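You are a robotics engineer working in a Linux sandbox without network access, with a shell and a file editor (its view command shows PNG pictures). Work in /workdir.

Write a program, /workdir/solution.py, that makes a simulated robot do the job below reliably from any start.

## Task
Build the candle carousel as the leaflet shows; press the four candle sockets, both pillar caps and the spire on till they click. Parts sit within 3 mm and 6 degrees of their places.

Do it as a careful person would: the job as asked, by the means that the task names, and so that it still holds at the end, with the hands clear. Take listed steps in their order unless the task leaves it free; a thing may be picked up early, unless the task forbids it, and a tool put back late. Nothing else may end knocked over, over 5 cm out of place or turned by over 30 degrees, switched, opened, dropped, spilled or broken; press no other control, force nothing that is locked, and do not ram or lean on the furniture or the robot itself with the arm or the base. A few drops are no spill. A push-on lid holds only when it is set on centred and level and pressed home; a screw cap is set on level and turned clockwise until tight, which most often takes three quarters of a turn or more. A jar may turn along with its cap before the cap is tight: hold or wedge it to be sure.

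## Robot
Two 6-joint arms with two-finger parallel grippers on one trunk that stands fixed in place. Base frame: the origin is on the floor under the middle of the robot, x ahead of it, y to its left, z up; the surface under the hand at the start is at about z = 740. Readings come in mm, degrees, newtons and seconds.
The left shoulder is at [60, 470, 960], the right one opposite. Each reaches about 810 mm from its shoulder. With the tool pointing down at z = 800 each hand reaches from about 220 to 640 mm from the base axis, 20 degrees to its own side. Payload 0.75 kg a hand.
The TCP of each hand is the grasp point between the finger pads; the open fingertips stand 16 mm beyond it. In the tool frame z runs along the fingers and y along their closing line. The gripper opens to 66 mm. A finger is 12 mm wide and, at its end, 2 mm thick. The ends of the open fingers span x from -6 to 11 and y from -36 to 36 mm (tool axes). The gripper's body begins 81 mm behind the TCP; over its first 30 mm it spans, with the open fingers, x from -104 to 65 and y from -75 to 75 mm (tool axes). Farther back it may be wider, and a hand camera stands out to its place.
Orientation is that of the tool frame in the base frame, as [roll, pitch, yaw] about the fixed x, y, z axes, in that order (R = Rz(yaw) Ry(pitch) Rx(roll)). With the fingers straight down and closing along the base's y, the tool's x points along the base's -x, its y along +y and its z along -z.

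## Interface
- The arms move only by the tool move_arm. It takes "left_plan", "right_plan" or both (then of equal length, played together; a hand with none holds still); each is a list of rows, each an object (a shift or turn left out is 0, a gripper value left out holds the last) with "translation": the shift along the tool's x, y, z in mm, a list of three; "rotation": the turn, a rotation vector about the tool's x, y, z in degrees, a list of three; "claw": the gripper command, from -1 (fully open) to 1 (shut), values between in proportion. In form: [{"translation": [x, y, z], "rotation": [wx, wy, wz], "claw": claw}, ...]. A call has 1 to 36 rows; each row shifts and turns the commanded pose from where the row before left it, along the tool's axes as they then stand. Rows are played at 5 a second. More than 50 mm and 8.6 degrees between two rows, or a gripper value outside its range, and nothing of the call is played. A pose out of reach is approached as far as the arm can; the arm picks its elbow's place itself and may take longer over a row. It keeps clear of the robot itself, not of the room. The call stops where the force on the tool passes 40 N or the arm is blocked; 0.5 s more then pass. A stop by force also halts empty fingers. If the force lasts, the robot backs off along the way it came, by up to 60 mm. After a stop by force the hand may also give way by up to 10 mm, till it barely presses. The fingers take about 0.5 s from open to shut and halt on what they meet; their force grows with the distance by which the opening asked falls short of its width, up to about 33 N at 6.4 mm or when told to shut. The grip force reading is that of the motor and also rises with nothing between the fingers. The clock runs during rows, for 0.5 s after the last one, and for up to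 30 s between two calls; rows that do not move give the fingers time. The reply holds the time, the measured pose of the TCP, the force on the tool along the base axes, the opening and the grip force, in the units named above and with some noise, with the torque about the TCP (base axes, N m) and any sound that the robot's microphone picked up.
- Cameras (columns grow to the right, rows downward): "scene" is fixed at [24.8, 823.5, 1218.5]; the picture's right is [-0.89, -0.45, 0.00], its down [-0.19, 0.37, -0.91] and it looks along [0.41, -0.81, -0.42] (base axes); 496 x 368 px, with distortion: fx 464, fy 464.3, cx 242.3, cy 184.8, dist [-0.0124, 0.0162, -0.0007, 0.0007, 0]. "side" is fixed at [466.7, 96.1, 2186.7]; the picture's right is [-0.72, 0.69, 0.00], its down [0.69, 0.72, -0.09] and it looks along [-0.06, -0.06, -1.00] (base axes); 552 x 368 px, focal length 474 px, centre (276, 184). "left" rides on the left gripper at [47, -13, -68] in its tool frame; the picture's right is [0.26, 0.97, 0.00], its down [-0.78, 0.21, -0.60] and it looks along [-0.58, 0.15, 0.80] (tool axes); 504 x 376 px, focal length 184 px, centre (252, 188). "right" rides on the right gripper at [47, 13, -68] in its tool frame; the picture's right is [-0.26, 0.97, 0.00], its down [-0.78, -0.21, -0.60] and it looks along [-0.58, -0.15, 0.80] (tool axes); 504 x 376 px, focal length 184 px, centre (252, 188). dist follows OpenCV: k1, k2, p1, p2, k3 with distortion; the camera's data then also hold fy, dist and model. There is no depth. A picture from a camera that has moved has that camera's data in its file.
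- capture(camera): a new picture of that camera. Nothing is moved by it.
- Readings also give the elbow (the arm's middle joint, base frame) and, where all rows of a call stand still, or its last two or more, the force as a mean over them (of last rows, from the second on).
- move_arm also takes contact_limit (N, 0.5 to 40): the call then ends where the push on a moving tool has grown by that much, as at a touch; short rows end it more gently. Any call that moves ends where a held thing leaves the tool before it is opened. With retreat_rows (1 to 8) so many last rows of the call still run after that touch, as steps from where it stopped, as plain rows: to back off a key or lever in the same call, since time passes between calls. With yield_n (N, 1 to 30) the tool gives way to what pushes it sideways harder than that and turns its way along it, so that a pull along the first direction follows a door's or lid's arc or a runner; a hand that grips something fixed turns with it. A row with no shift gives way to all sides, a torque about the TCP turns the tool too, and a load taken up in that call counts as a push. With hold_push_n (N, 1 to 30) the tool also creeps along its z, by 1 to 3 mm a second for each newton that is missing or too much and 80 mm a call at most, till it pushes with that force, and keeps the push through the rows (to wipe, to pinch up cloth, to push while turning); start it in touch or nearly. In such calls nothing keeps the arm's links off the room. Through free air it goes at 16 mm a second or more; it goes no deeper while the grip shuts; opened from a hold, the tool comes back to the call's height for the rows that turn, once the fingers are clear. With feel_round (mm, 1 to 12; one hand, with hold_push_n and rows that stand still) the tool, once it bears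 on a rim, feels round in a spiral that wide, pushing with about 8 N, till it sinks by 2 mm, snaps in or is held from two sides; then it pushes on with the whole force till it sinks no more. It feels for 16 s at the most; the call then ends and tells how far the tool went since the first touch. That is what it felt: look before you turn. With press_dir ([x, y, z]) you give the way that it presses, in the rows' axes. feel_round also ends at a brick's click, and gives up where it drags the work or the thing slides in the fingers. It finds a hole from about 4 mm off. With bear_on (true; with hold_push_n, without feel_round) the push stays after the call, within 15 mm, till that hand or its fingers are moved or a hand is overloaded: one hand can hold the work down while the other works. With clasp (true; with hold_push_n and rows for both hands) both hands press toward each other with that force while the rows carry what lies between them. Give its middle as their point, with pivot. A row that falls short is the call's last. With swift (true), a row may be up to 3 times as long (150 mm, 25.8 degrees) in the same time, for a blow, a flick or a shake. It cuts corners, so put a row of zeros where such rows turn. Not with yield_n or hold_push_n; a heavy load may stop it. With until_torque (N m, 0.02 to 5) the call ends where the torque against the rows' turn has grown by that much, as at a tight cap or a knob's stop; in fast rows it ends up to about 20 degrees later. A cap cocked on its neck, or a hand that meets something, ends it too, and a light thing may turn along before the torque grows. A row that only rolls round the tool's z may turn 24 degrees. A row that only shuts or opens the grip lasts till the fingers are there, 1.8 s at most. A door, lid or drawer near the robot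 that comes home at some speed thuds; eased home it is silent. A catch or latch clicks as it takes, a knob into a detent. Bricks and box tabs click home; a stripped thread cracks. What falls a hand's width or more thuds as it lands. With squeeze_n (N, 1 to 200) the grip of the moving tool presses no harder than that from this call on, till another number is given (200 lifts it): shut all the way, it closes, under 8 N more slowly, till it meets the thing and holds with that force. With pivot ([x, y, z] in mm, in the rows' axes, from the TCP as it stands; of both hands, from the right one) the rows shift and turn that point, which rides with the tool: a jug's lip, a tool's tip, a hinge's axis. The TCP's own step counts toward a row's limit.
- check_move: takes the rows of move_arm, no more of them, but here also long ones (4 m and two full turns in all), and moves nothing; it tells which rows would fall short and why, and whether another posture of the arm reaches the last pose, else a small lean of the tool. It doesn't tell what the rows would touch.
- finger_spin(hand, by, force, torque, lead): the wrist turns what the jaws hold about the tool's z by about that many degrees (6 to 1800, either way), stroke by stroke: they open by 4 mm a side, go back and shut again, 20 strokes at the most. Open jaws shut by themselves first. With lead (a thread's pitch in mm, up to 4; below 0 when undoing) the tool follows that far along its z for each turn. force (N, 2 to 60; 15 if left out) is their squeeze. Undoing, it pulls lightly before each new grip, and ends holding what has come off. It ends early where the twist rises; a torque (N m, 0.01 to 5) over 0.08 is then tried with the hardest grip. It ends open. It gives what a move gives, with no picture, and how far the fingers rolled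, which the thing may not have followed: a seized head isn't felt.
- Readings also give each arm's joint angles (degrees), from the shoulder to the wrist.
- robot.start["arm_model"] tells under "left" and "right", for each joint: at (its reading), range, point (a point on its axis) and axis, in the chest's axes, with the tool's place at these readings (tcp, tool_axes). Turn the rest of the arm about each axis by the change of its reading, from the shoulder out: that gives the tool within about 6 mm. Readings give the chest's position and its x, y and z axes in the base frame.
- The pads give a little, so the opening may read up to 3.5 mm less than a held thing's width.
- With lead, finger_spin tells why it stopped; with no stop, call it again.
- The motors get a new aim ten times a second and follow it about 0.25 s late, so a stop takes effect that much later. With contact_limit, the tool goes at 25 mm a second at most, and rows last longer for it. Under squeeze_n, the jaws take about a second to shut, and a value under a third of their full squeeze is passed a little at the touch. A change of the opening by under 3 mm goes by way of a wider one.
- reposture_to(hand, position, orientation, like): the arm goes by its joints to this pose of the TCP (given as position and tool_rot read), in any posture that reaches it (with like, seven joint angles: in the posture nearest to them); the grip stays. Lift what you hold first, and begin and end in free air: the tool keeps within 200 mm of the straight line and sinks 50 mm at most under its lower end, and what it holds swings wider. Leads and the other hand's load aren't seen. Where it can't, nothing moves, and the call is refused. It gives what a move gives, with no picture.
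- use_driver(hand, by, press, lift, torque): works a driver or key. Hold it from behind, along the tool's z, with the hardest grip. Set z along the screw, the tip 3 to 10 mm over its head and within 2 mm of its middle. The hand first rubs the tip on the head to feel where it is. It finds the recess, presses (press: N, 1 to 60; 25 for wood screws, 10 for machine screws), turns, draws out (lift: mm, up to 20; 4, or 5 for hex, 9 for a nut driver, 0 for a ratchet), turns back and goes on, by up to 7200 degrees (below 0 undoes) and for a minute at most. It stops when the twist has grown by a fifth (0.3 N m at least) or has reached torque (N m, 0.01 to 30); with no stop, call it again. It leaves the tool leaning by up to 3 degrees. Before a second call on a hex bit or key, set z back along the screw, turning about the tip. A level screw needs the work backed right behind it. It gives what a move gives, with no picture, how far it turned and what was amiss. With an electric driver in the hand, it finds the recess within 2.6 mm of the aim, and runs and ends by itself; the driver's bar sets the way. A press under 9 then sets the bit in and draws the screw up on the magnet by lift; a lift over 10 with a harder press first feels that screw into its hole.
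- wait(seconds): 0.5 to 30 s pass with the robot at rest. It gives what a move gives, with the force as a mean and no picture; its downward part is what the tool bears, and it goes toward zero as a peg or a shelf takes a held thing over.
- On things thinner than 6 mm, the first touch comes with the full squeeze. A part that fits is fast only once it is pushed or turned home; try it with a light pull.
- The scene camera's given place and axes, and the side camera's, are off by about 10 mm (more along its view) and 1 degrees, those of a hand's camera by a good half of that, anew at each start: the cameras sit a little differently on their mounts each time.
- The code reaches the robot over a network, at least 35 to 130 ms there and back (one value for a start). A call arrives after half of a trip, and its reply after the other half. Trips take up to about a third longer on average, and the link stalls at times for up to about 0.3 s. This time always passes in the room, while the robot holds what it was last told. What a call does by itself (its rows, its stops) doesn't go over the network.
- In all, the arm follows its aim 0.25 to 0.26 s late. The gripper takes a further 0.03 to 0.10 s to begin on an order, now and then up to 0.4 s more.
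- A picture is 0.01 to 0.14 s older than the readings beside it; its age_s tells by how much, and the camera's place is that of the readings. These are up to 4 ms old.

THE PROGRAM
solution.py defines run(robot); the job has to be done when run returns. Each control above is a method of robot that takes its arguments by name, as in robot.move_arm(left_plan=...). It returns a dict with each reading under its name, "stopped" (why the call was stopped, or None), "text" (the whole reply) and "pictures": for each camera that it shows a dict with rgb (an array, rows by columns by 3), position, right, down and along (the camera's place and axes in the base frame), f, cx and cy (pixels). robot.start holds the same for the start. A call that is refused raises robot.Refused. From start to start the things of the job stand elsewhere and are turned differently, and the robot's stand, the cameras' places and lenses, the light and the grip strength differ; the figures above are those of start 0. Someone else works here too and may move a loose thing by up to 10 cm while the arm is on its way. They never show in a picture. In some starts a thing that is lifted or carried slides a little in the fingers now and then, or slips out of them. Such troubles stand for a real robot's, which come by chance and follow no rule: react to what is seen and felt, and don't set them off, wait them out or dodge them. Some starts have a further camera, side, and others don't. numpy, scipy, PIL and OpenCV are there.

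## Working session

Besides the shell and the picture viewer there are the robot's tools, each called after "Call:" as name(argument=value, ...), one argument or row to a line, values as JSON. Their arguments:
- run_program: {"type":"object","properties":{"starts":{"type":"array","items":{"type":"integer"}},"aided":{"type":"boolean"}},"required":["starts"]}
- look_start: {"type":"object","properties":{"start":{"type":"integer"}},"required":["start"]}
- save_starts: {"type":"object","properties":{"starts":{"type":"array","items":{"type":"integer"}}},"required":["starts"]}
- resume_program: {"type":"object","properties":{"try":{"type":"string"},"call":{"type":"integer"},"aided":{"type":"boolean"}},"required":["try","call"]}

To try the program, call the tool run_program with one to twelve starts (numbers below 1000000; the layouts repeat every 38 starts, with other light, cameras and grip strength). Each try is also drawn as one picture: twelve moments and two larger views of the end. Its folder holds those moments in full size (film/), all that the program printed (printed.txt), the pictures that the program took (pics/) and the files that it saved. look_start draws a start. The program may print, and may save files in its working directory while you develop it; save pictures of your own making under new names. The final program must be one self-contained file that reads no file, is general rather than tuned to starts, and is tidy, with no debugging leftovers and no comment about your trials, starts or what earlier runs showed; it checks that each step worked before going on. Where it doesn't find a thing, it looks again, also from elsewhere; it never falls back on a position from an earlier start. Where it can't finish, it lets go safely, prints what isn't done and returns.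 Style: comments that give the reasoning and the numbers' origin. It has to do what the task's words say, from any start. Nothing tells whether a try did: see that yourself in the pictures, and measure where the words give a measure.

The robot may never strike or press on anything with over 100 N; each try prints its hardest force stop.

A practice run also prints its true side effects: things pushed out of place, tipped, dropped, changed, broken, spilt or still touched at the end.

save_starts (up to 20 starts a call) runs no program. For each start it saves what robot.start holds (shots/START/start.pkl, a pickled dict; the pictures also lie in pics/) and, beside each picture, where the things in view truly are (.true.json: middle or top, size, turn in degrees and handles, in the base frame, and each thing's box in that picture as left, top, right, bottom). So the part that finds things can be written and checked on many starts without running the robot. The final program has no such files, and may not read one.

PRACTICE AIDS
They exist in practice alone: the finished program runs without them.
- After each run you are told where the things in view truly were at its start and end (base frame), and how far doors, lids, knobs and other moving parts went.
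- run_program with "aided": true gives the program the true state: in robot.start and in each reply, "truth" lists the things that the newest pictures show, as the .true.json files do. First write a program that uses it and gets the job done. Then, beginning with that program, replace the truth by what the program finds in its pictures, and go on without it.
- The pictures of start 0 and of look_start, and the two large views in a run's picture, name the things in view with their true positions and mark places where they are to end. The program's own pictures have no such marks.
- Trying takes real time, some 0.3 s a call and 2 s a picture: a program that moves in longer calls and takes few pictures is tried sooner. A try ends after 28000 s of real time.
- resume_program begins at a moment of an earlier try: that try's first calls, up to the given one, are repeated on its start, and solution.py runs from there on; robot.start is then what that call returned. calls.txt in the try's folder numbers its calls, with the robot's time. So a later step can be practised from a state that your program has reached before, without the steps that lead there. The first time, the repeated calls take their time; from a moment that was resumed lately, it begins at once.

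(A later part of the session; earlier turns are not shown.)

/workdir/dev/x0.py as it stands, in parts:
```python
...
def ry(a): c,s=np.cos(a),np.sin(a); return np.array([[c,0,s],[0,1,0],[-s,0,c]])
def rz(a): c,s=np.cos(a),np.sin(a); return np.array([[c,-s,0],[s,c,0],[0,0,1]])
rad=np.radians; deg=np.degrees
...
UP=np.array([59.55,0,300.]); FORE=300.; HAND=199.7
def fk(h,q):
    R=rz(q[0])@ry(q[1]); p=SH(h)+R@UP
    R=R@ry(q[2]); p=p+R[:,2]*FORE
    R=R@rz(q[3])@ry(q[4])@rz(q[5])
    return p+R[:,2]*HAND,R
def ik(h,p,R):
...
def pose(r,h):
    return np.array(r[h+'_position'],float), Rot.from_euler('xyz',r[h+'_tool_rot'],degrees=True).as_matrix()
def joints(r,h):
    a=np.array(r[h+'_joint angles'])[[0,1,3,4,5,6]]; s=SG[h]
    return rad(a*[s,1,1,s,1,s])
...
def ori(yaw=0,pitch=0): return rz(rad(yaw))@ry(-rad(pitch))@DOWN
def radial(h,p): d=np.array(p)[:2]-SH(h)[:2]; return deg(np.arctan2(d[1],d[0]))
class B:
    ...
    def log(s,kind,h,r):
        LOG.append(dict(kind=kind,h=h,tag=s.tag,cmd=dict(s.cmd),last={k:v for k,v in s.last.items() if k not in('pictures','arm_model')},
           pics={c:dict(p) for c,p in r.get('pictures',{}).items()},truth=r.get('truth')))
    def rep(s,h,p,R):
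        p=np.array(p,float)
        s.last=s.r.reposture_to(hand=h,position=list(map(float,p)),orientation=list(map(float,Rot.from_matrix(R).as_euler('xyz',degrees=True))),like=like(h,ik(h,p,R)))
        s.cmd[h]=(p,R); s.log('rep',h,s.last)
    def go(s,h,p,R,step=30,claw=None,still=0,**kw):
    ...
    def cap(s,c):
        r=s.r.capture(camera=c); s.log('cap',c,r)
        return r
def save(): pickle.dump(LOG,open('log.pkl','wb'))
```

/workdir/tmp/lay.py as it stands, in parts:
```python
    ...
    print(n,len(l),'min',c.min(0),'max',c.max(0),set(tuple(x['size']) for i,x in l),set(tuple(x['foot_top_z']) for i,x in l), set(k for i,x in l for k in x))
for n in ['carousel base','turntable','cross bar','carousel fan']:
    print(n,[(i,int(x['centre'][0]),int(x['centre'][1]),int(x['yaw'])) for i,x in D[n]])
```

View /workdir/tmp/a.png

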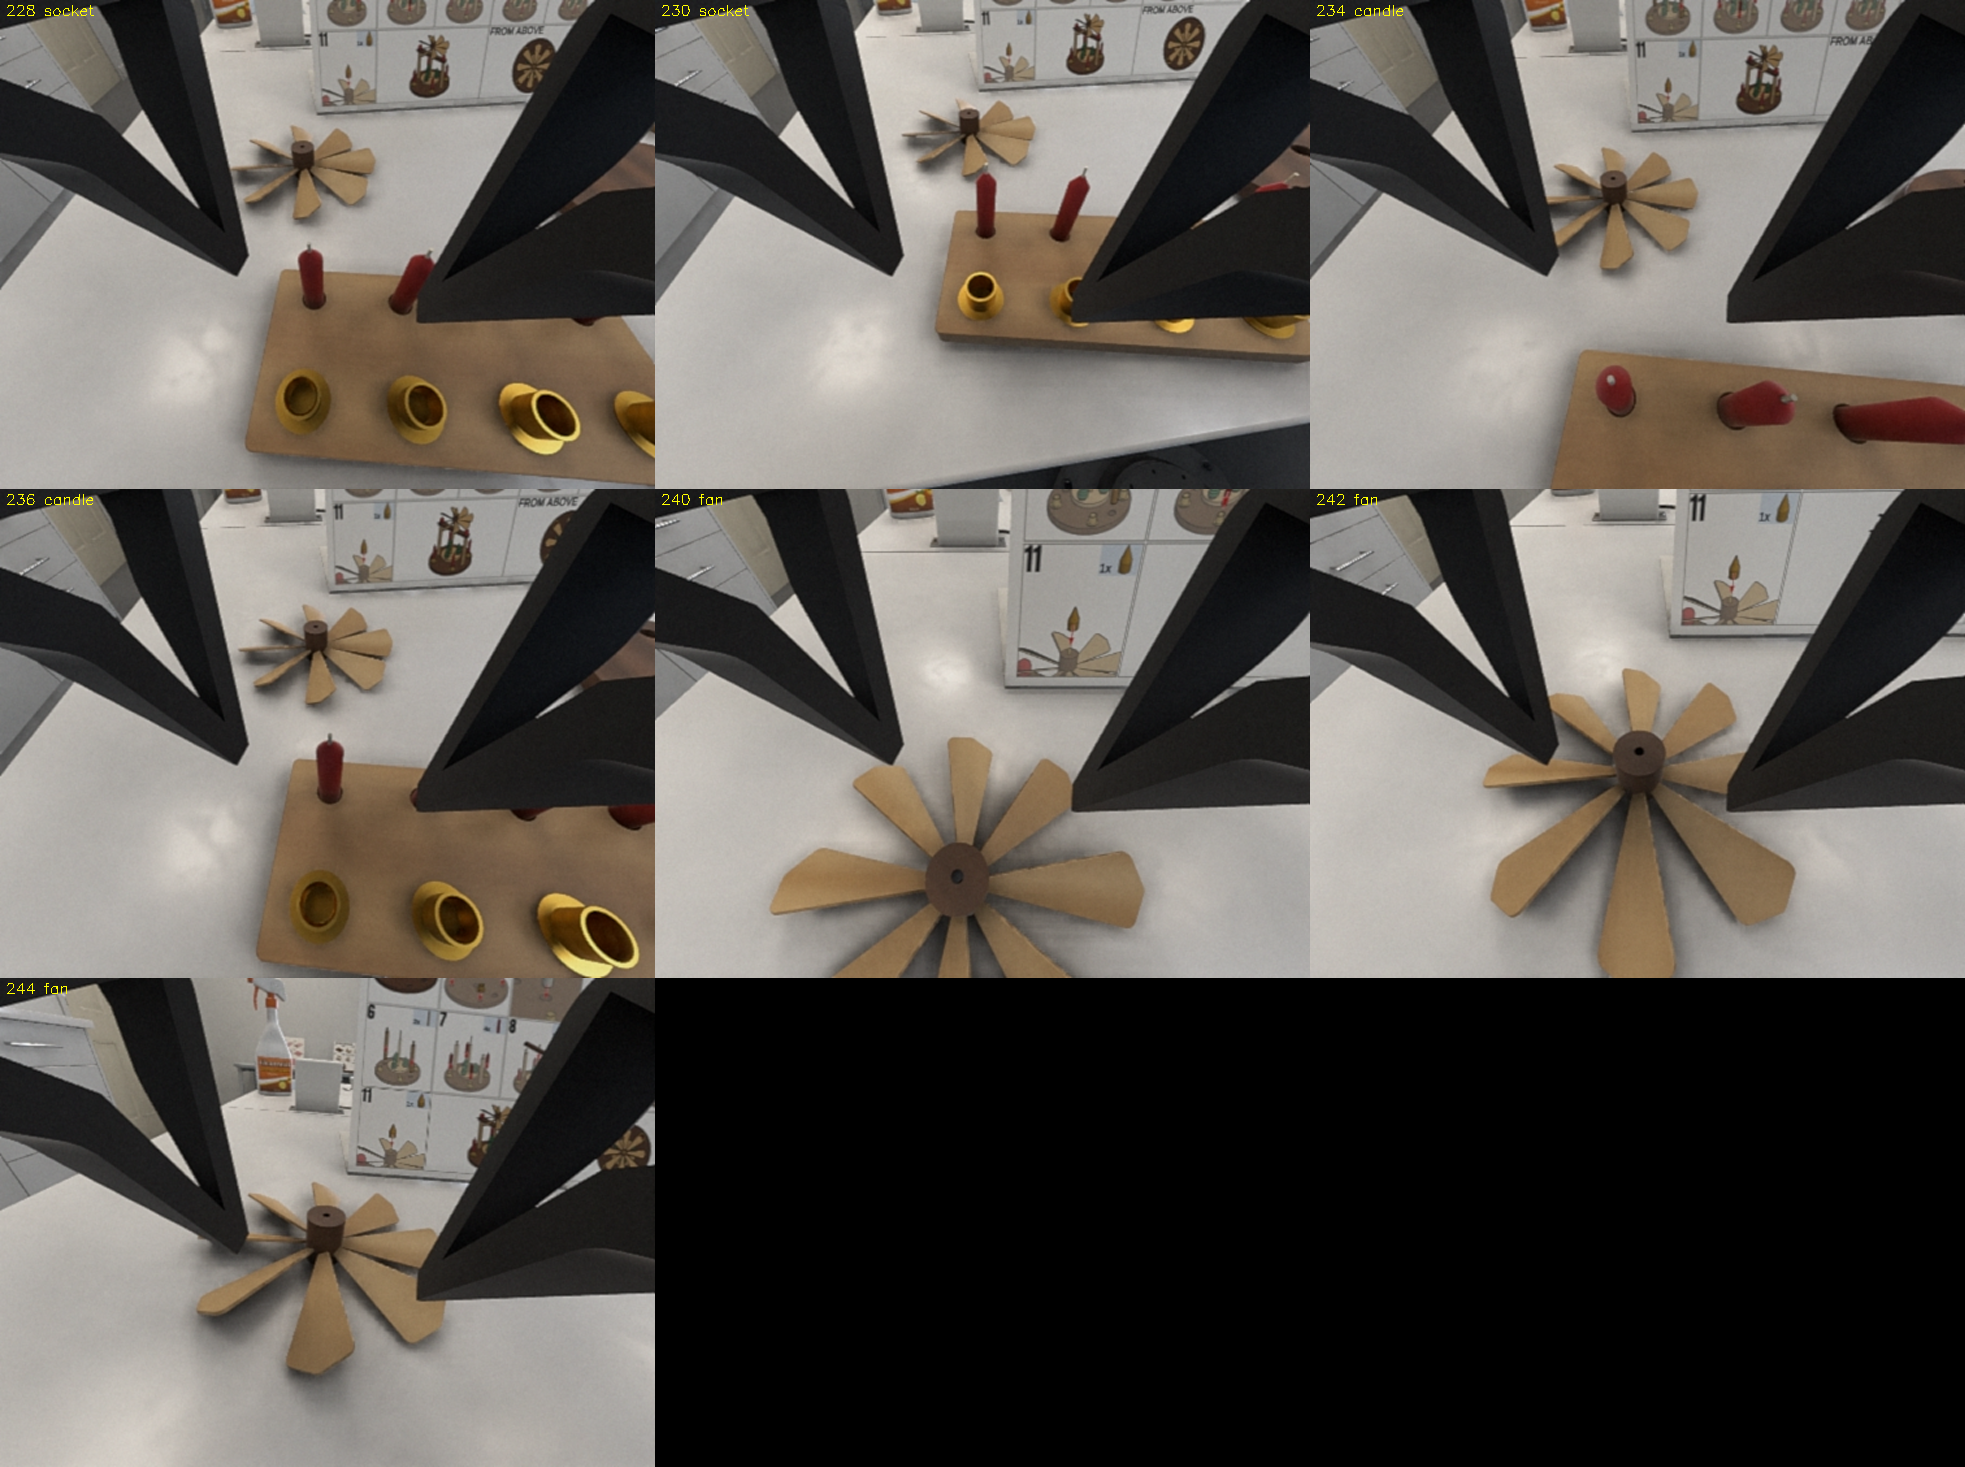

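View /workdir/tmp/b.png

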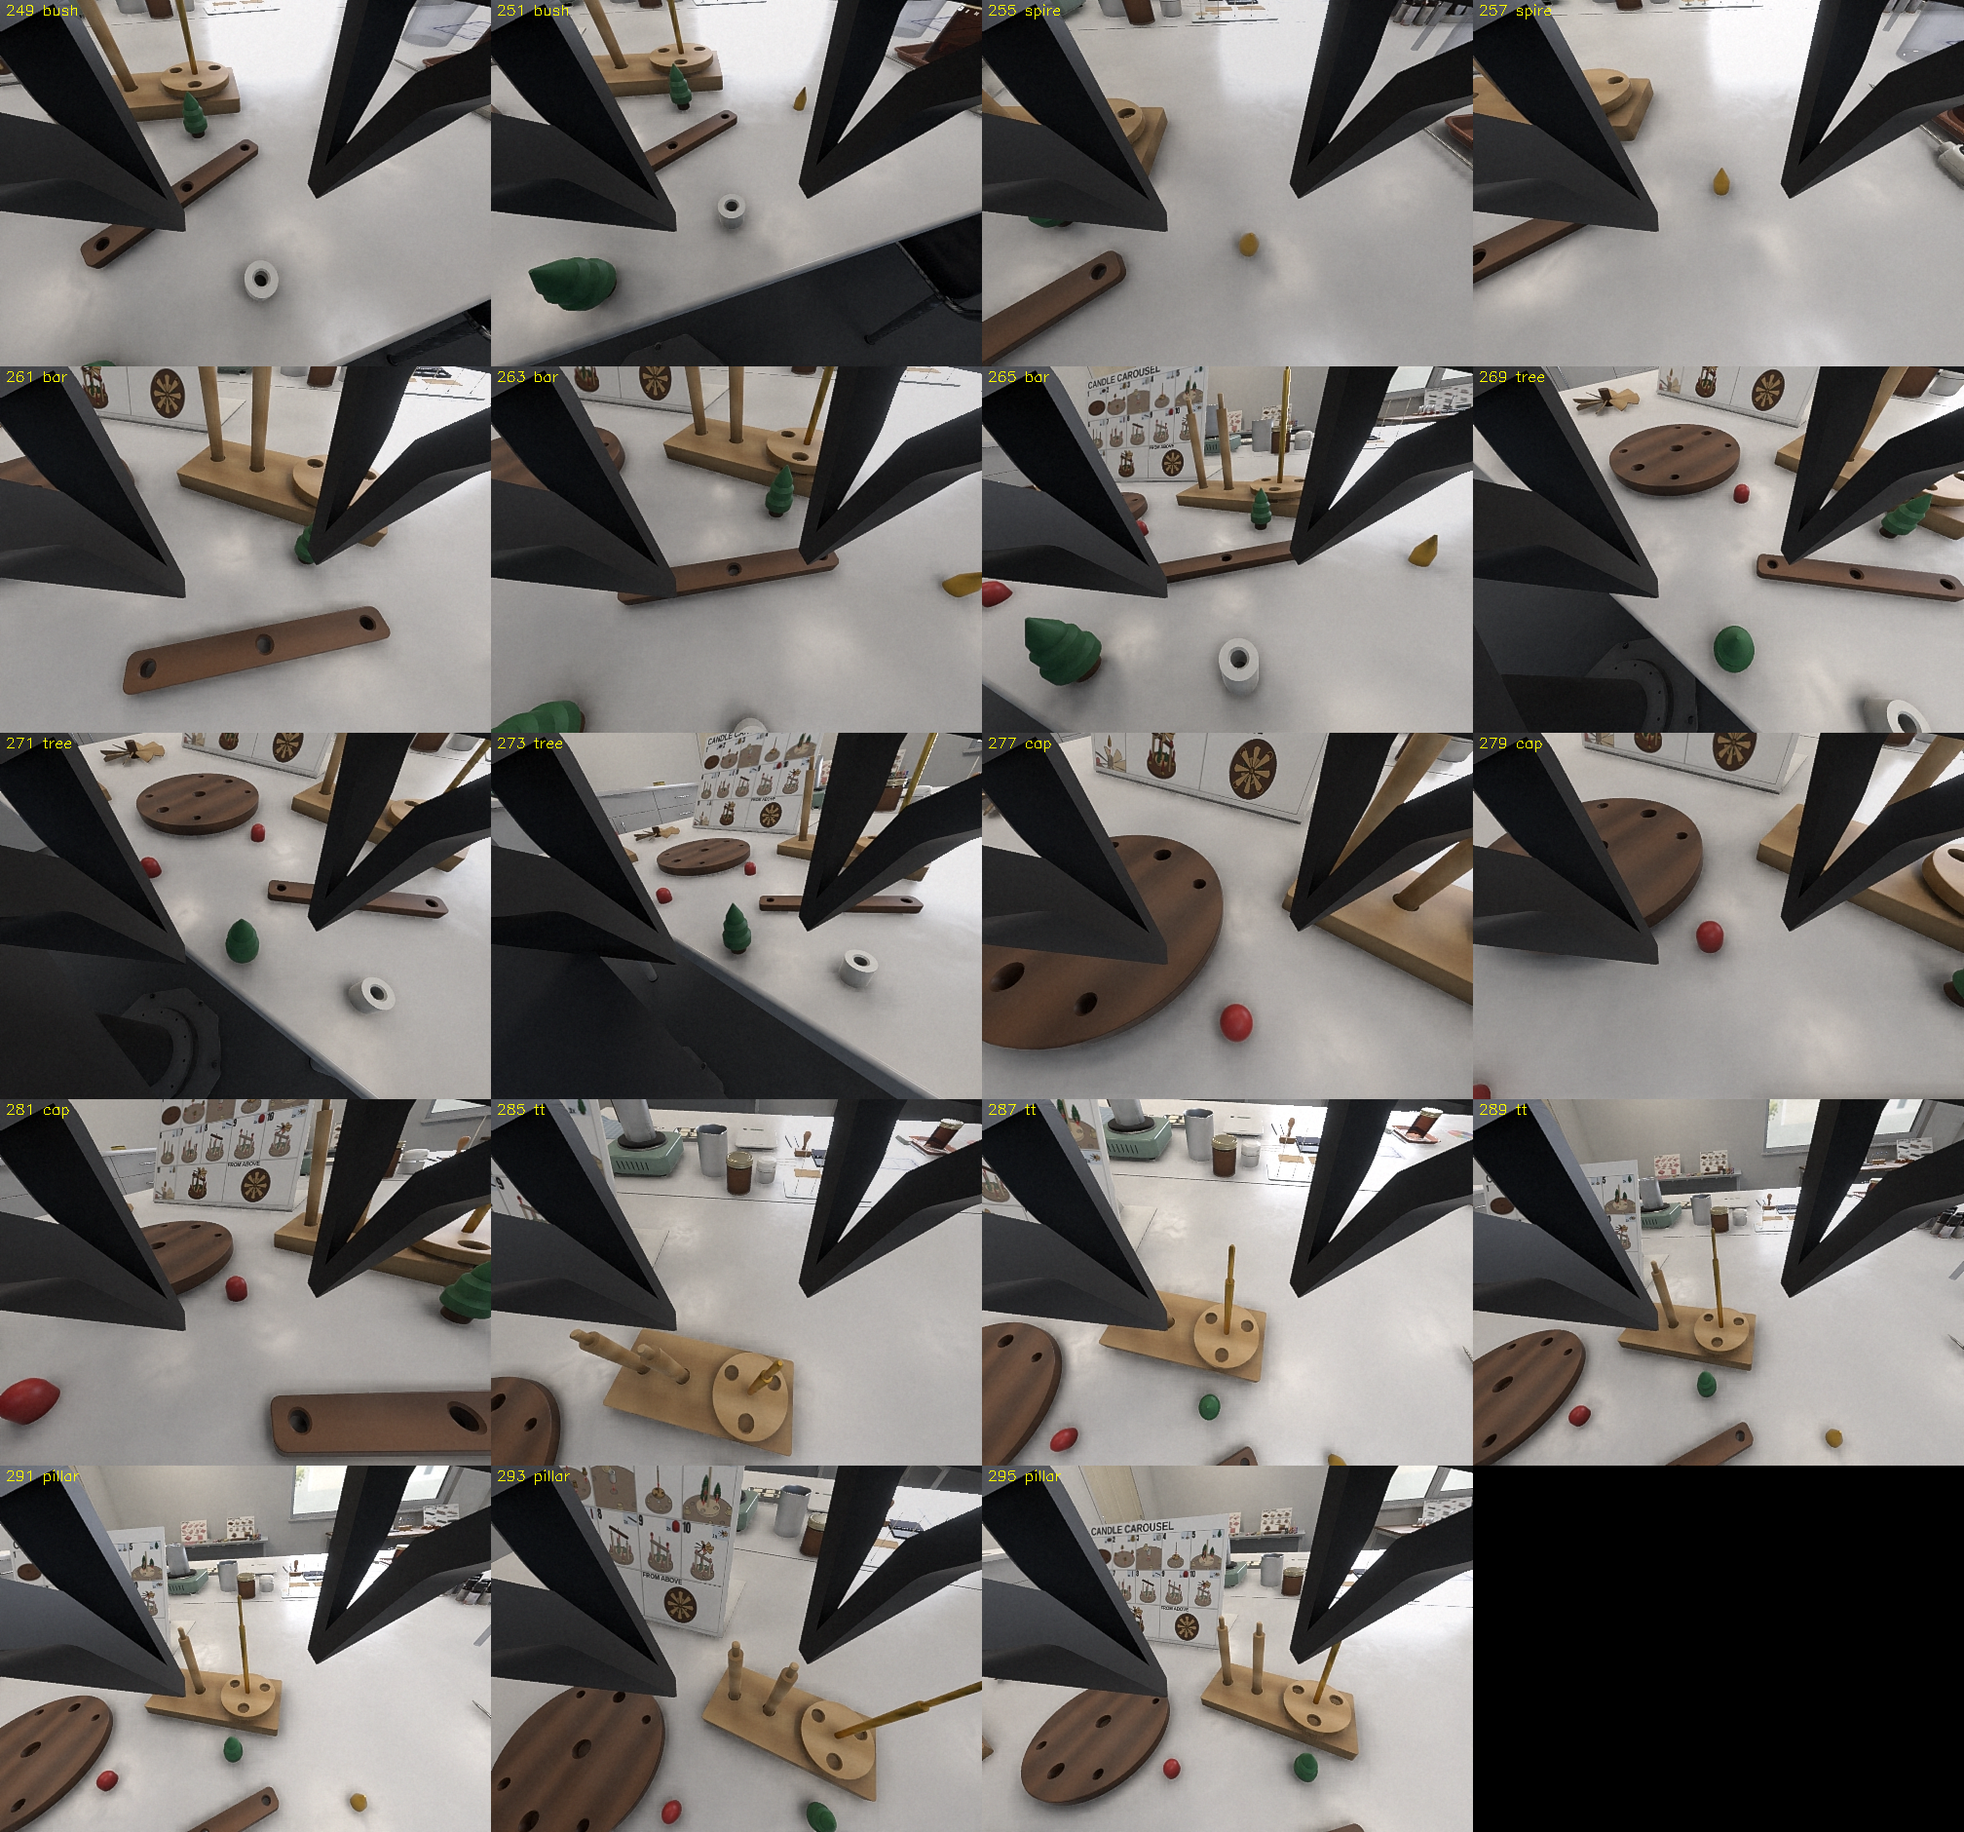

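```bash
cd /workdir; cat > tmp/rect.py <<'E'
import sys; sys.path.insert(0,'dev')
from x0 import *
import cv2
np.set_printoptions(precision=3,suppress=True,linewidth=200)
L=pickle.load(open('runs/006_start0/log.pkl','rb'))
# nominal mount
for h in('left','right'):
    A=[];Rs=[]
    for i in range(38):
        s=pickle.load(open(f'shots/{i}/start.pkl','rb')); c=s['pictures'][h]; p,R=pose(s,h)
        C=np.array([c['right'],c['down'],c['along']]).T
        A.append(R.T@(c['position']-p)); Rs.append(R.T@C)
    print(h,np.mean(A,0),np.std(A,0)); print(np.round(Rot.from_matrix(Rs).mean().as_matrix(),5).tolist(),np.std(Rs,0).max())
print([ (s:=pickle.load(open(f'shots/{i}/start.pkl','rb')))['arm_model']['left']['point'][1]+s['chest position'] for i in range(0,38,6)])
ims=[]
E=[e for e in L if e['kind']=='cap' and e['tag']=='cal']
for e in E[::8]:
    c=e['pics'][e['h']]; C=np.array([c['right'],c['down'],c['along']]).T
    g=np.arange(-130,130,.65); X,Y=np.meshgrid(g+442,23-g)
    P=(np.stack([X,Y,X*0+758],-1)-c['position'])@C
    u=(P[...,:2]/P[...,2:]*c['f']+[c['cx'],c['cy']]).astype(np.float32)
    im=cv2.remap(c['rgb'][:,:,::-1],u[...,0],u[...,1],cv2.INTER_LINEAR); cv2.circle(im,(200,200),154,(0,255,0)); ims.append(im)
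cv2.imwrite('tmp/a.png',np.vstack([np.hstack(ims[k:k+4]) for k in range(0,12,4)]))
E
python3 tmp/rect.py
```

```text
left [ 47.664 -12.589 -67.791] [0.734 0.606 0.155]
[[0.25604, -0.77576, -0.57675], [0.96667, 0.20565, 0.15252], [0.00028, -0.59657, 0.80256]] 0.0011293726172380348
right [ 47.562  12.747 -67.95 ] [0.678 0.616 0.241]
[[-0.25611, -0.77569, -0.57681], [0.96665, -0.20539, -0.15299], [0.0002, -0.59676, 0.80242]] 0.0011613791607031354
[[60.0, 470.0, 0.0, -0.0, -0.2, 960.2], [60.0, 470.0, 0.0, -0.0, 0.1, 960.0], [60.0, 470.0, 0.0, -0.0, -0.1, 959.9], [60.0, 470.0, 0.0, -0.0, -0.1, 959.9], [60.0, 470.0, 0.0, -0.2, -0.1, 960.1], [60.0, 470.0, 0.0, 0.1, -0.0, 960.0], [60.0, 470.0, 0.0, 0.1, 0.1, 960.1]]
```

View /workdir/tmp/a.png

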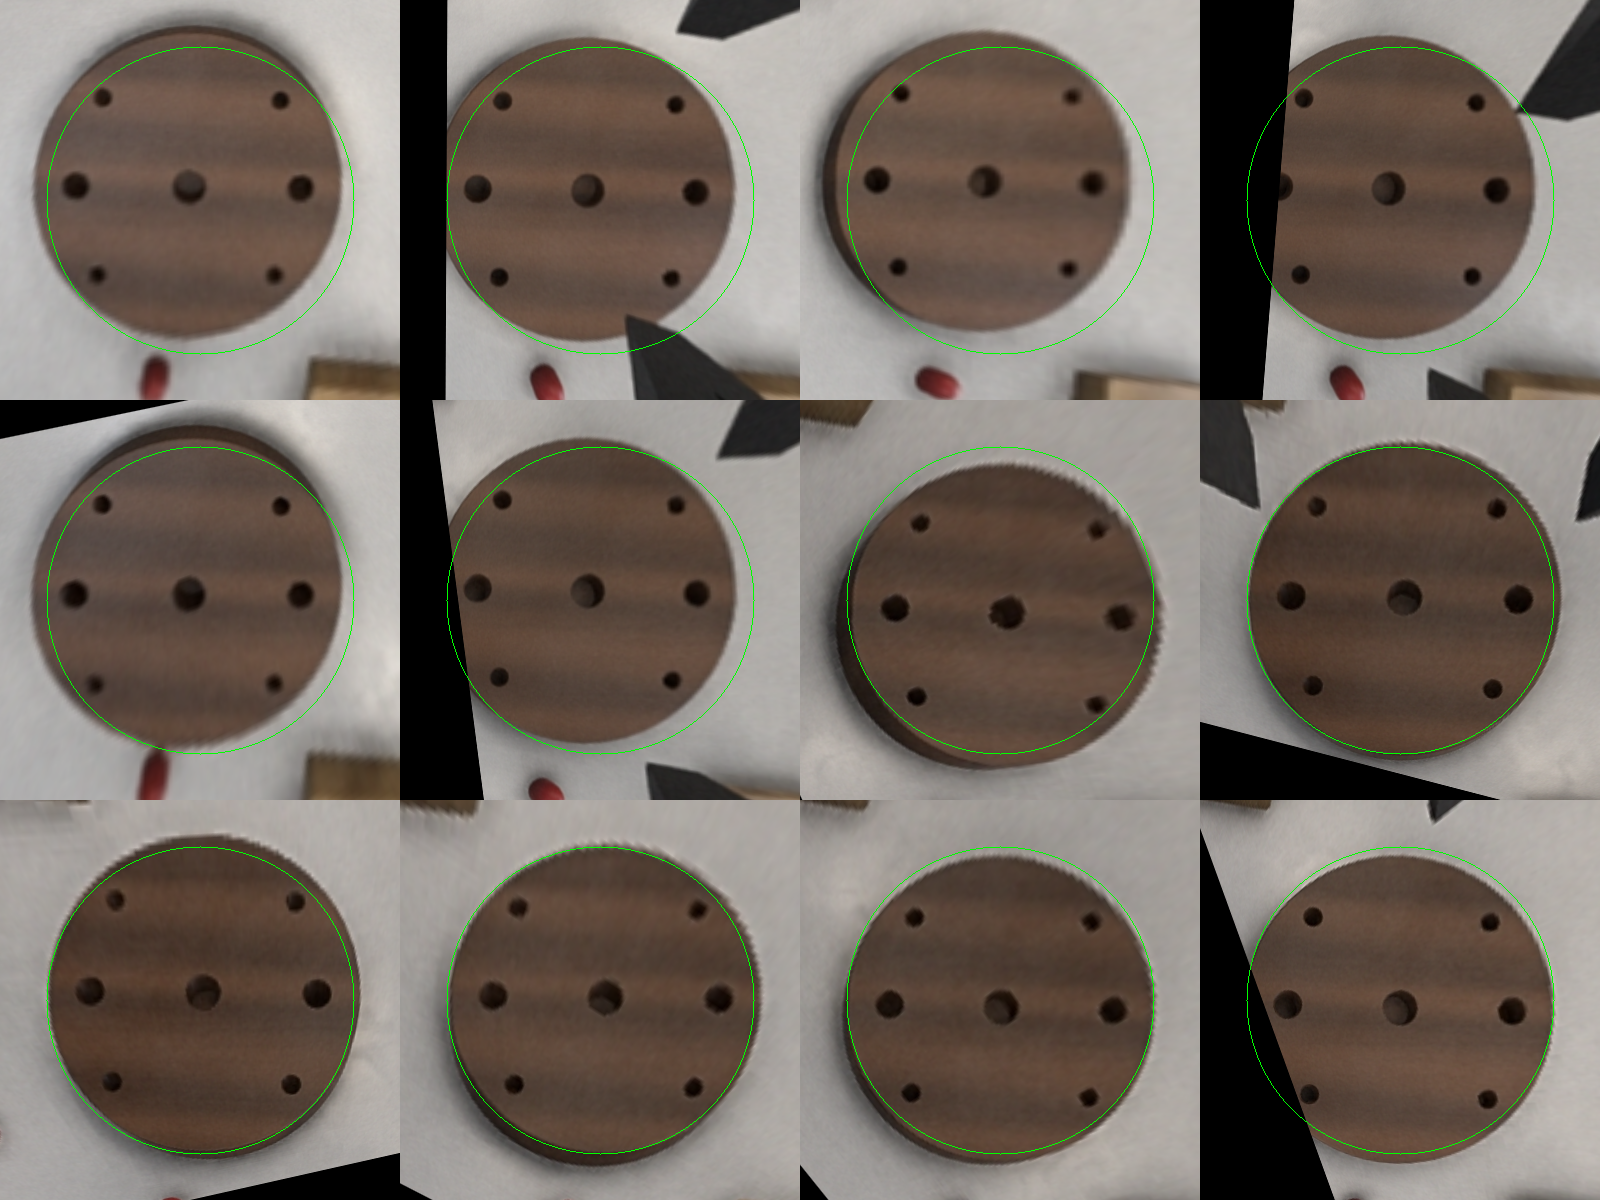

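```bash
cd /workdir; cat > tmp/fit0.py <<'E'
import sys; sys.path.insert(0,'dev')
from x0 import *
import cv2
from scipy.optimize import least_squares
from scipy.ndimage import map_coordinates, gaussian_filter, gaussian_filter1d
np.set_printoptions(precision=3,suppress=True,linewidth=200)
def campose(c): 
    C=np.array([c['right'],c['down'],c['along']]).T
    return np.array(c['position'],float),Rot.from_matrix(C).as_matrix()
def proj(P,p,C,k=(184.5,251.5,187.5,0)):
    Q=(P-p)@C; x=Q[:,:2]/Q[:,2:]
    return x*(1+k[3]*(x*x).sum(1,keepdims=True))*k[0]+k[1:3]
G0=np.array([82,74,6,9,11.])
def circles(g):
    s=g[0]/2**.5
    return np.array([[s,s,0,g[2]],[-s,s,0,g[2]],[s,-s,0,g[2]],[-s,-s,0,g[2]],[g[1],0,0,g[3]],[-g[1],0,0,g[3]],[0,0,0,g[4]],[0,0,0,100],[0,0,-18,100]])
def pts(g,idx,a):
    c=circles(g)[idx]; return c[:,:3]+c[:,3:]*np.c_[np.cos(a),np.sin(a),0*a]
def fitimg(c,mask,B,BR,init=None):
    p,C=campose(c) if init is None else init
    p=BR.T@(p-B); C=BR.T@C
    im=c['rgb'].astype(np.float32).mean(2)
    for W,sm,holes in ((16,1.5,0),(8,1,0),(4,.8,1),(3,.6,1),(2,.6,1)):
        g=gaussian_filter(im,sm)
        idx=np.r_[np.repeat(np.arange(7),24),np.repeat([7,8],200)]; a=np.r_[np.tile(np.arange(24)*np.pi/12,7),np.tile(np.arange(200)*np.pi/100,2)]
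        P=pts(G0,idx,a); face=((p-P)[:,:2]*np.c_[np.cos(a),np.sin(a)]).sum(1)
        ok=np.where(idx==7,face<0,np.where(idx==8,face>0,holes>0))
        idx,a,P=idx[ok],a[ok],P[ok]
        u=proj(P,p,C); t=proj(pts(G0,idx,a+1e-3),p,C)-u; t/=np.linalg.norm(t,axis=1,keepdims=True); n=np.c_[-t[:,1],t[:,0]]
        s=np.arange(-W,W+.01,.25); U=u[:,None]+n[:,None]*s[:,None]
        ok=map_coordinates(mask,[U[...,1],U[...,0]],order=0,cval=1).max(1)==0
        v=map_coordinates(g,[U[...,1],U[...,0]],order=3); d=np.gradient(v,axis=1)
        k=d[:,1:-1].argmax(1)+1; r=np.arange(len(k)); off=s[k]+.25*.5*(d[r,k-1]-d[r,k+1])/(d[r,k-1]-2*d[r,k]+d[r,k+1]-1e-9)
        ok&=(d[r,k]>1)&(k>1)&(k<len(s)-2)
        idx,a,P,n,m=idx[ok],a[ok],P[ok],n[ok],(u+n*off[:,None])[ok]
        f=lambda x:np.r_[((proj(P,p+x[:3],Rot.from_rotvec(x[3:]/200).as_matrix()@C)-m)*n).sum(1),x*(0.01 if holes else .2)]
        r=least_squares(f,np.zeros(6),loss='soft_l1',f_scale=W/8); x=r.x
        p=p+x[:3]; C=Rot.from_rotvec(x[3:]/200).as_matrix()@C
    return dict(p=p,C=C,idx=idx,a=a,n=n,m=m,res=np.median(abs(r.fun[:-6])))
def fmask(E):
    m=np.median([e['pics'][e['h']]['rgb'].mean(2) for e in E],0); sd=np.percentile([e['pics'][e['h']]['rgb'].mean(2) for e in E],90,axis=0)
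    return cv2.dilate((sd<110).astype(np.uint8),np.ones((5,5)))
if __name__=='__main__':
    L=pickle.load(open(sys.argv[1]+'/log.pkl','rb'))
    out={}
    for h in('left','right'):
        E=[e for e in L if e['kind']=='cap' and e['tag']=='cal' and e['h']==h]
        t=[t for t in E[0]['truth'] if t['name']=='carousel base'][0]
        B=np.array(t['centre'])+[0,0,9]; BR=rz(rad(t['yaw']))
        mask=fmask(E); np.save(f'{sys.argv[1]}/mask_{h}.npy',mask)
        A=[];W=[]
        for e in E:
            p,R=pose(e['last'],h); c,C=campose(e['pics'][h]); A.append(R.T@(c-p)); W.append(R.T@C)
        print(np.mean(A,0),np.std(A,0),np.std(W,0).max())
        F=[fitimg(e['pics'][h],mask,B,BR) for e in E]
        print(np.array([f['res'] for f in F]).round(2))
        K=[i for i,f in enumerate(F) if f['res']<.35]; F=[F[i] for i in K]; E=[E[i] for i in K]
        def res(x):
            o=[]
            for i,f in enumerate(F):
                y=x[13+6*i:19+6*i]
                P=pts(x[:5],f['idx'],f['a']); P[:,2]+=x[12]*(f['idx']==7)
                o.append(((proj(P,f['p']+y[:3],Rot.from_rotvec(y[3:]/200).as_matrix()@f['C'],x[5:9])-f['m'])*f['n']).sum(1)+np.where(f['idx']<7,x[9],np.where(f['idx']==7,x[10],x[11])))
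            return np.concatenate(o)
        from scipy.sparse import lil_matrix
        S=lil_matrix((sum(len(f['a']) for f in F),13+6*len(F))); S[:,:13]=1; k=0
        for i,f in enumerate(F): S[k:k+len(f['a']),13+6*i:19+6*i]=1; k+=len(f['a'])
        from scipy.optimize._numdiff import approx_derivative
        x=np.r_[G0,184.5,251.5,187.5,0,0,0,0,0,np.zeros(6*len(F))]
        for it in range(8):
            r=res(x); J=approx_derivative(res,x,sparsity=S); w=1/(1+(r/.4)**2)
            Jw=J.multiply(w[:,None]).tocsr(); H=(Jw.T@J).toarray(); x=x-np.linalg.solve(H,Jw.T@r)
        print(h,x[:13],np.median(abs(r))); print(.2*np.sqrt(np.diag(np.linalg.inv(H)))[:19])
        out[h]=[dict(e=e,p=B+BR@(f['p']+x[13+6*i:16+6*i]),C=BR@Rot.from_rotvec(x[16+6*i:19+6*i]/200).as_matrix()@f['C']) for i,(e,f) in enumerate(zip(E,F))]
    pickle.dump(out,open(sys.argv[1]+'/cal.pkl','wb'))
E
time python3 tmp/fit0.py runs/006_start0
```

```text
[ 48.153 -12.928 -68.153] [0.34  0.514 0.34 ] 0.0017064395542649487
[0.1  0.22 0.26 0.17 0.11 0.14 0.09 0.1  0.21 0.16 0.23 0.17 0.15 0.16 0.16 0.08  nan 0.25 0.25 0.18 0.23 0.15 0.13 0.19 0.19 0.17 0.2  0.09 0.19 0.18 0.23 0.21 0.1  0.23 0.21 0.16 0.11 0.14 0.18
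 0.16 0.21 0.16 0.2  0.14 0.11]
left [ 81.196  72.599   6.471   9.413  11.587 186.684 251.549 187.277   0.009  -0.58    0.363  -0.053  -1.894] 0.09784441612276479
[0.018 0.021 0.011 0.014 0.057 0.175 0.043 0.2   0.001 0.009 0.024 0.028 0.038 1.254 0.648 0.791 0.497 0.476 0.456]
[ 46.863  13.082 -67.724] [0.37  0.444 0.328] 0.0014317866741971562
[0.17 0.   0.25 0.06 0.09 0.15 0.17 0.18 0.18 0.11 0.14 0.15 0.2  0.1  0.17 0.25 0.18 0.16 0.13 0.15 0.1  0.16 0.13 0.13 0.17 0.15 0.11  nan 0.09 0.19 0.15 0.2  0.16 0.14 0.12 0.1  0.08 0.15 0.14
 0.14 0.13 0.16 0.17 0.21 0.17]
numpy/_core/fromnumeric.py:3860: RuntimeWarning: Mean of empty slice.
  return _methods._mean(a, axis=axis, dtype=dtype,
numpy/_core/_methods.py:144: RuntimeWarning: invalid value encountered in scalar divide
  ret = ret.dtype.type(ret / rcount)
Traceback (most recent call last):
  File "/workdir/tmp/fit0.py", line 72, in <module>
    Jw=J.multiply(w[:,None]).tocsr(); H=(Jw.T@J).toarray(); x=x-np.linalg.solve(H,Jw.T@r)
                                                                ~~~~~~~~~~~~~~~^^^^^^^^^^
numpy.linalg.LinAlgError: Singular matrix

real	0m5.709s
user	0m5.617s
sys	0m0.369s
```

```bash
cd /workdir; python3 - <<'E'
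s=open('tmp/fit0.py').read()
s=s.replace("if f['res']<.35]","if f['res']<.35 and len(f['a'])>150]").replace("G0=np.array([82,74,6,9,11.])","G0=np.array([81,72.5,6,9,11.])")
s=s.replace("H=(Jw.T@J).toarray();","H=(Jw.T@J).toarray()+np.diag((np.arange(len(x))>=5)*(np.arange(len(x))<9)*float(sys.argv[2]));")
open('tmp/fit0.py','w').write(s)
E
python3 tmp/fit0.py runs/006_start0 0 2>&1 | grep -E '^(left|right)' -A1;python3 tmp/fit0.py runs/006_start0 1e12 2>&1 | grep -E '^(left|right)' -A1
cat > tmp/fit1.py <<'E'
import sys; sys.path.insert(0,'dev'); sys.path.insert(0,'tmp')
from fit0 import *
out=pickle.load(open(sys.argv[1]+'/cal.pkl','rb'))
def grav(q):
    R1=ry(q[1]); R2=R1@ry(q[2]); R3=R2@rz(q[3]); R4=R3@ry(q[4]); R5=R4@rz(q[5])
    return R1,R2,R3,R4,R5
for h,D in out.items():
    A=[];W=[]
    for d in D:
        e=d['e'];p,R=pose(e['last'],h); c,C=campose(e['pics'][h]); A.append(R.T@(c-p)); W.append(R.T@C)
    A=np.mean(A,0); W=Rot.from_matrix(W).mean().as_matrix()
    Q=[]
    for d in D:
        c,C=campose(d['e']['pics'][h]); R=C@W.T; Q.append(ik(h,c-R@A,R))
    print('ik-joint',deg(np.mean([q-joints(d['e']['last'],h) for q,d in zip(Q,D)],0)),deg(np.std([ik(h,*pose(d['e']['last'],h))-joints(d['e']['last'],h) for q,d in zip(Q,D)],0)))
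    def model(x,q):
        R1,R2,R3,R4,R5=grav(q); g=np.array([0,0,-1.]); z=R5[:,2]
        u=(R1@UP)[0]/300; f=R2[0,2]; t=z[0]
        dq=x[:6]+np.array([0,x[12]*u+x[13]*f+x[14]*t,x[15]*f+x[16]*t,x[17]*np.cross(z,g)@R2[:,2],x[18]*np.cross(z,g)@R3[:,1],0])
        p,R=fk(h,q+rad(dq)); G=Rot.from_rotvec(rad(x[22:25])).as_matrix()
        p=G@(p-[442,23,758])+[442,23,758]+x[19:22]; R=G@R
        return p+R@(A+x[6:9]),R@Rot.from_rotvec(rad(x[9:12])).as_matrix()@W
    def res(x):
        o=[]
        for q,d in zip(Q,D):
            p,C=model(x,q); w=Rot.from_matrix(C@d['C'].T).as_rotvec()
            b=np.array([442,23,758.])
            o.append(np.r_[p+C@d['C'].T@(b-d['p'])-b,deg(w)*1.])
        return np.array(o)
    print(h,'raw',res(np.zeros(25)).mean(0),res(np.zeros(25)).std(0))
    for name,sg in (('off',[3]*6+[5]*3+[1]*3+[.001]*7+[.5]*3+[.001,.001,.5]),('grav',[3]*6+[5]*3+[1]*3+[3]*7+[.5]*3+[.001,.001,.5]),('all',[3]*6+[5]*3+[1]*3+[3]*7+[5]*3+[1]*3)):
        r=least_squares(lambda x:np.r_[res(x).ravel()/.3,x/sg],np.zeros(25)); x=r.x
        print(name,res(x).std(0)); print('   q',x[:6],'cam',x[6:12],'g',x[12:19],x[19:])
E
python3 tmp/fit1.py runs/006_start0
```

```text
left [ 81.117  72.511   6.448   9.398  11.566 186.669 251.546 187.464   0.009  -0.574   0.331  -0.129  -1.921] 0.0994326677309828
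[0.019 0.021 0.011 0.014 0.056 0.176 0.043 0.202 0.001 0.009 0.025 0.029 0.039 1.381 0.683 0.854 0.53  0.51  0.509]
left [ 80.999  72.396   6.472   9.425  11.556 184.5   251.5   187.5     0.     -0.593   0.184  -0.22   -1.669] 0.09871486393720401
[0.015 0.018 0.011 0.014 0.056 0.    0.    0.    0.    0.009 0.023 0.026 0.036 1.38  0.607 0.799 0.486 0.513 0.511]Traceback (most recent call last):
  File "/workdir/tmp/fit1.py", line 3, in <module>
    out=pickle.load(open(sys.argv[1]+'/cal.pkl','rb'))
                    ~~~~^^^^^^^^^^^^^^^^^^^^^^^^^^^^^
FileNotFoundError: [Errno 2] No such file or directory: 'runs/006_start0/cal.pkl'
```

```bash
cd /workdir; python3 - <<'E'
s=open('tmp/fit0.py').read()
s=s.replace("len(f['a'])>150]","len(f['a'])>150 and (f['idx']<7).sum()>60]").replace("*float(sys.argv[2]));","*float(sys.argv[2])+1e-6);")
open('tmp/fit0.py','w').write(s)
E
python3 tmp/fit0.py runs/006_start0 0 2>&1 | tail -12 | cut -c1-200;python3 tmp/fit0.py runs/006_start0 1e12 2>&1 | grep -E '^(left|right)' -A1;python3 tmp/fit1.py runs/006_start0
```

```text
numpy/_core/_methods.py:144: RuntimeWarning: invalid value encountered in scalar divide
  ret = ret.dtype.type(ret / rcount)
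[ 48.153 -12.928 -68.153] [0.34  0.514 0.34 ] 0.0017064395542649487
[0.09 0.14 0.19 0.17 0.09 0.13 0.14 0.12 0.19 0.17 0.15 0.19 0.16 0.11 0.17 0.15  nan 0.29 0.27 0.15 0.21 0.15 0.15 0.17 0.19 0.11 0.25 0.09 0.16 0.23 0.14 0.24 0.13 0.14 0.25 0.17 0.1  0.11 0.21
 0.13 0.19 0.13 0.21 0.12 0.11]
left [ 81.108  72.499   6.44    9.384  11.553 186.989 251.523 187.817   0.009  -0.566   0.354  -0.192  -1.997] 0.09929229977848897
[0.019 0.022 0.012 0.014 0.056 0.184 0.046 0.219 0.001 0.01  0.026 0.032 0.042 0.296 0.226 0.258 0.165 0.267 0.099]
[ 46.863  13.082 -67.724] [0.37  0.444 0.328] 0.0014317866741971562
[0.11 0.   0.28 0.06 0.08 0.16 0.19 0.18 0.16 0.12 0.16 0.19 0.24 0.11 0.15 0.13 0.17 0.15 0.17 0.18 0.1  0.17 0.16 0.16 0.15 0.2  0.13  nan 0.09 0.19 0.19 0.19 0.2  0.15 0.12 0.1  0.08 0.15 0.16
 0.2  0.16 0.19 0.19 0.2  0.17]
right [ 81.692  73.038   6.479   9.442  11.    186.884 251.172 186.397   0.017  -0.321   1.24    0.689  -3.074] 0.10352138077419704
[  0.03    0.03    0.016   0.017 200.      0.234   0.059   0.297   0.001   0.012   0.045   0.045   0.073   0.417   0.447   0.422   0.373   0.293   0.156]
left [ 80.972  72.372   6.466   9.415  11.548 184.5   251.5   187.5     0.     -0.59    0.174  -0.285  -1.696] 0.09848587454483959
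[0.016 0.018 0.011 0.014 0.056 0.    0.    0.    0.    0.009 0.024 0.028 0.038 0.155 0.213 0.144 0.153 0.136 0.095]
--
right [ 81.431  72.778   6.494   9.46   11.    184.5   251.5   187.5     0.     -0.336   0.948   0.402  -2.636] 0.1050572853015933
[  0.025   0.025   0.015   0.017 200.      0.      0.      0.      0.      0.012   0.041   0.042   0.068   0.372   0.321   0.228   0.234   0.231   0.147]
ik-joint [-0.024 -0.074  0.122  0.014 -0.083 -0.092] [0.034 0.041 0.067 0.088 0.06  0.086]
left raw [-5.01   9.319 -1.067  0.475  1.35   0.923] [2.607 2.939 1.971 0.326 0.429 0.476]
off [0.383 0.407 0.411 0.192 0.115 0.182]
   q [-0.551  0.133  0.039  0.532 -1.469  0.675] cam [-4.939  1.441  1.302 -0.076 -0.073  0.071] g [ 0. -0.  0. -0.  0. -0. -0.] [-1.277  1.384 -0.203 -0.    -0.     0.539]
grav [0.358 0.42  0.308 0.192 0.125 0.183]
   q [-0.537 -0.076 -0.033  0.506 -1.505  0.698] cam [-5.281  1.326  1.114 -0.097  0.014  0.081] g [ 0.297 -0.228  0.334  0.279 -0.069 -0.035 -0.159] [-1.013  1.08  -0.774 -0.    -0.     0.544]
all [0.293 0.393 0.323 0.191 0.146 0.182]
   q [-0.417 -0.405  0.129  0.495 -1.322  0.695] cam [-6.036  1.355 -0.587 -0.078  0.179  0.086] g [ 0.305 -0.112  0.314 -0.143 -0.139 -0.404 -0.262] [-2.719  1.391 -6.003  0.134 -0.034  0.427]
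ik-joint [ 0.018  0.106 -0.176 -0.016  0.087  0.085] [0.035 0.045 0.078 0.062 0.075 0.061]
right raw [ 0.503 -2.225  1.867 -0.533  0.125  0.539] [1.889 2.723 1.09  0.559 0.474 0.419]
off [0.494 0.461 0.463 0.16  0.138 0.146]
   q [ 0.122 -0.026  0.591 -0.53  -0.914  1.23 ] cam [-0.126  2.211  0.598 -0.524 -0.357  0.063] g [ 0.  0. -0. -0. -0. -0. -0.] [-0.4   -0.555  0.306 -0.    -0.     0.233]
grav [0.461 0.46  0.327 0.143 0.167 0.145]
   q [ 0.144 -2.696  3.739 -0.552 -1.089  1.241] cam [-0.535  1.88   0.954 -0.568 -0.19   0.072] g [ 0.474  1.858  1.158 -2.666 -1.335 -0.078  0.361] [-0.171 -0.253 -0.274 -0.    -0.     0.207]
all [0.433 0.443 0.318 0.141 0.153 0.13 ]
   q [ 0.175 -3.601  3.797 -0.532 -0.853  1.333] cam [-0.678  1.517 -0.798 -0.673 -0.165  0.092] g [ 0.561  1.96   1.132 -2.804 -1.299 -0.488  0.163] [ -0.71   -1.847 -10.177  -0.603   0.186   0.247]
```

```bash
cd /workdir; cat dev/x0.py - > solution.py <<'E'
def run(robot):
    b=B(robot); np.set_printoptions(precision=2,suppress=True,linewidth=200)
    try:
        h='left'
        p=np.array([440,120,880.]); R=ori(radial(h,p),10)
        b.rep(h,p,R)
        def show(t):
            q,Q=pose(b.last,h); print(t,b.last['clock'],q-p,deg(ik(h,q,Q)-ik(h,p,R)),b.last[h+'_force'])
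        for i in range(14):
            c=b.cap(h)['pictures'][h]; print(c['position'],c['along']*57.3)
        for i in range(8):
            b.last=robot.wait(seconds=.5); show('wait')
        for i in range(8):
            b.go(h,p,R); show('still')
        for i in range(8):
            b.go(h,p+[0,0,.05*(i%2)],R); show('tiny')
        for i in range(16):
            p=p-[0,0,2]; b.go(h,p,R); show('down2')
        for i in range(8):
            p=p-[0,0,2]; b.go(h,p,R,step=.4); show('down2slow')
        R=ori(radial(h,p),0)
        t=np.array([442-3,23+7,800.])
        b.go(h,t,R,claw=1); b.cap(h); b.cap('scene')
        b.go(h,t-[0,0,30],R,contact_limit=10); print(b.last['text']); b.cap(h); b.cap('scene')
        b.go(h,b.cmd[h][0]+[60,60,0],R,step=5); print(b.last['text']); print(b.cap('scene')['truth'][0]); b.cap(h)
        b.go(h,b.cmd[h][0]+[0,0,100],R)
    finally: save()
E
```

```text
(no output)
```

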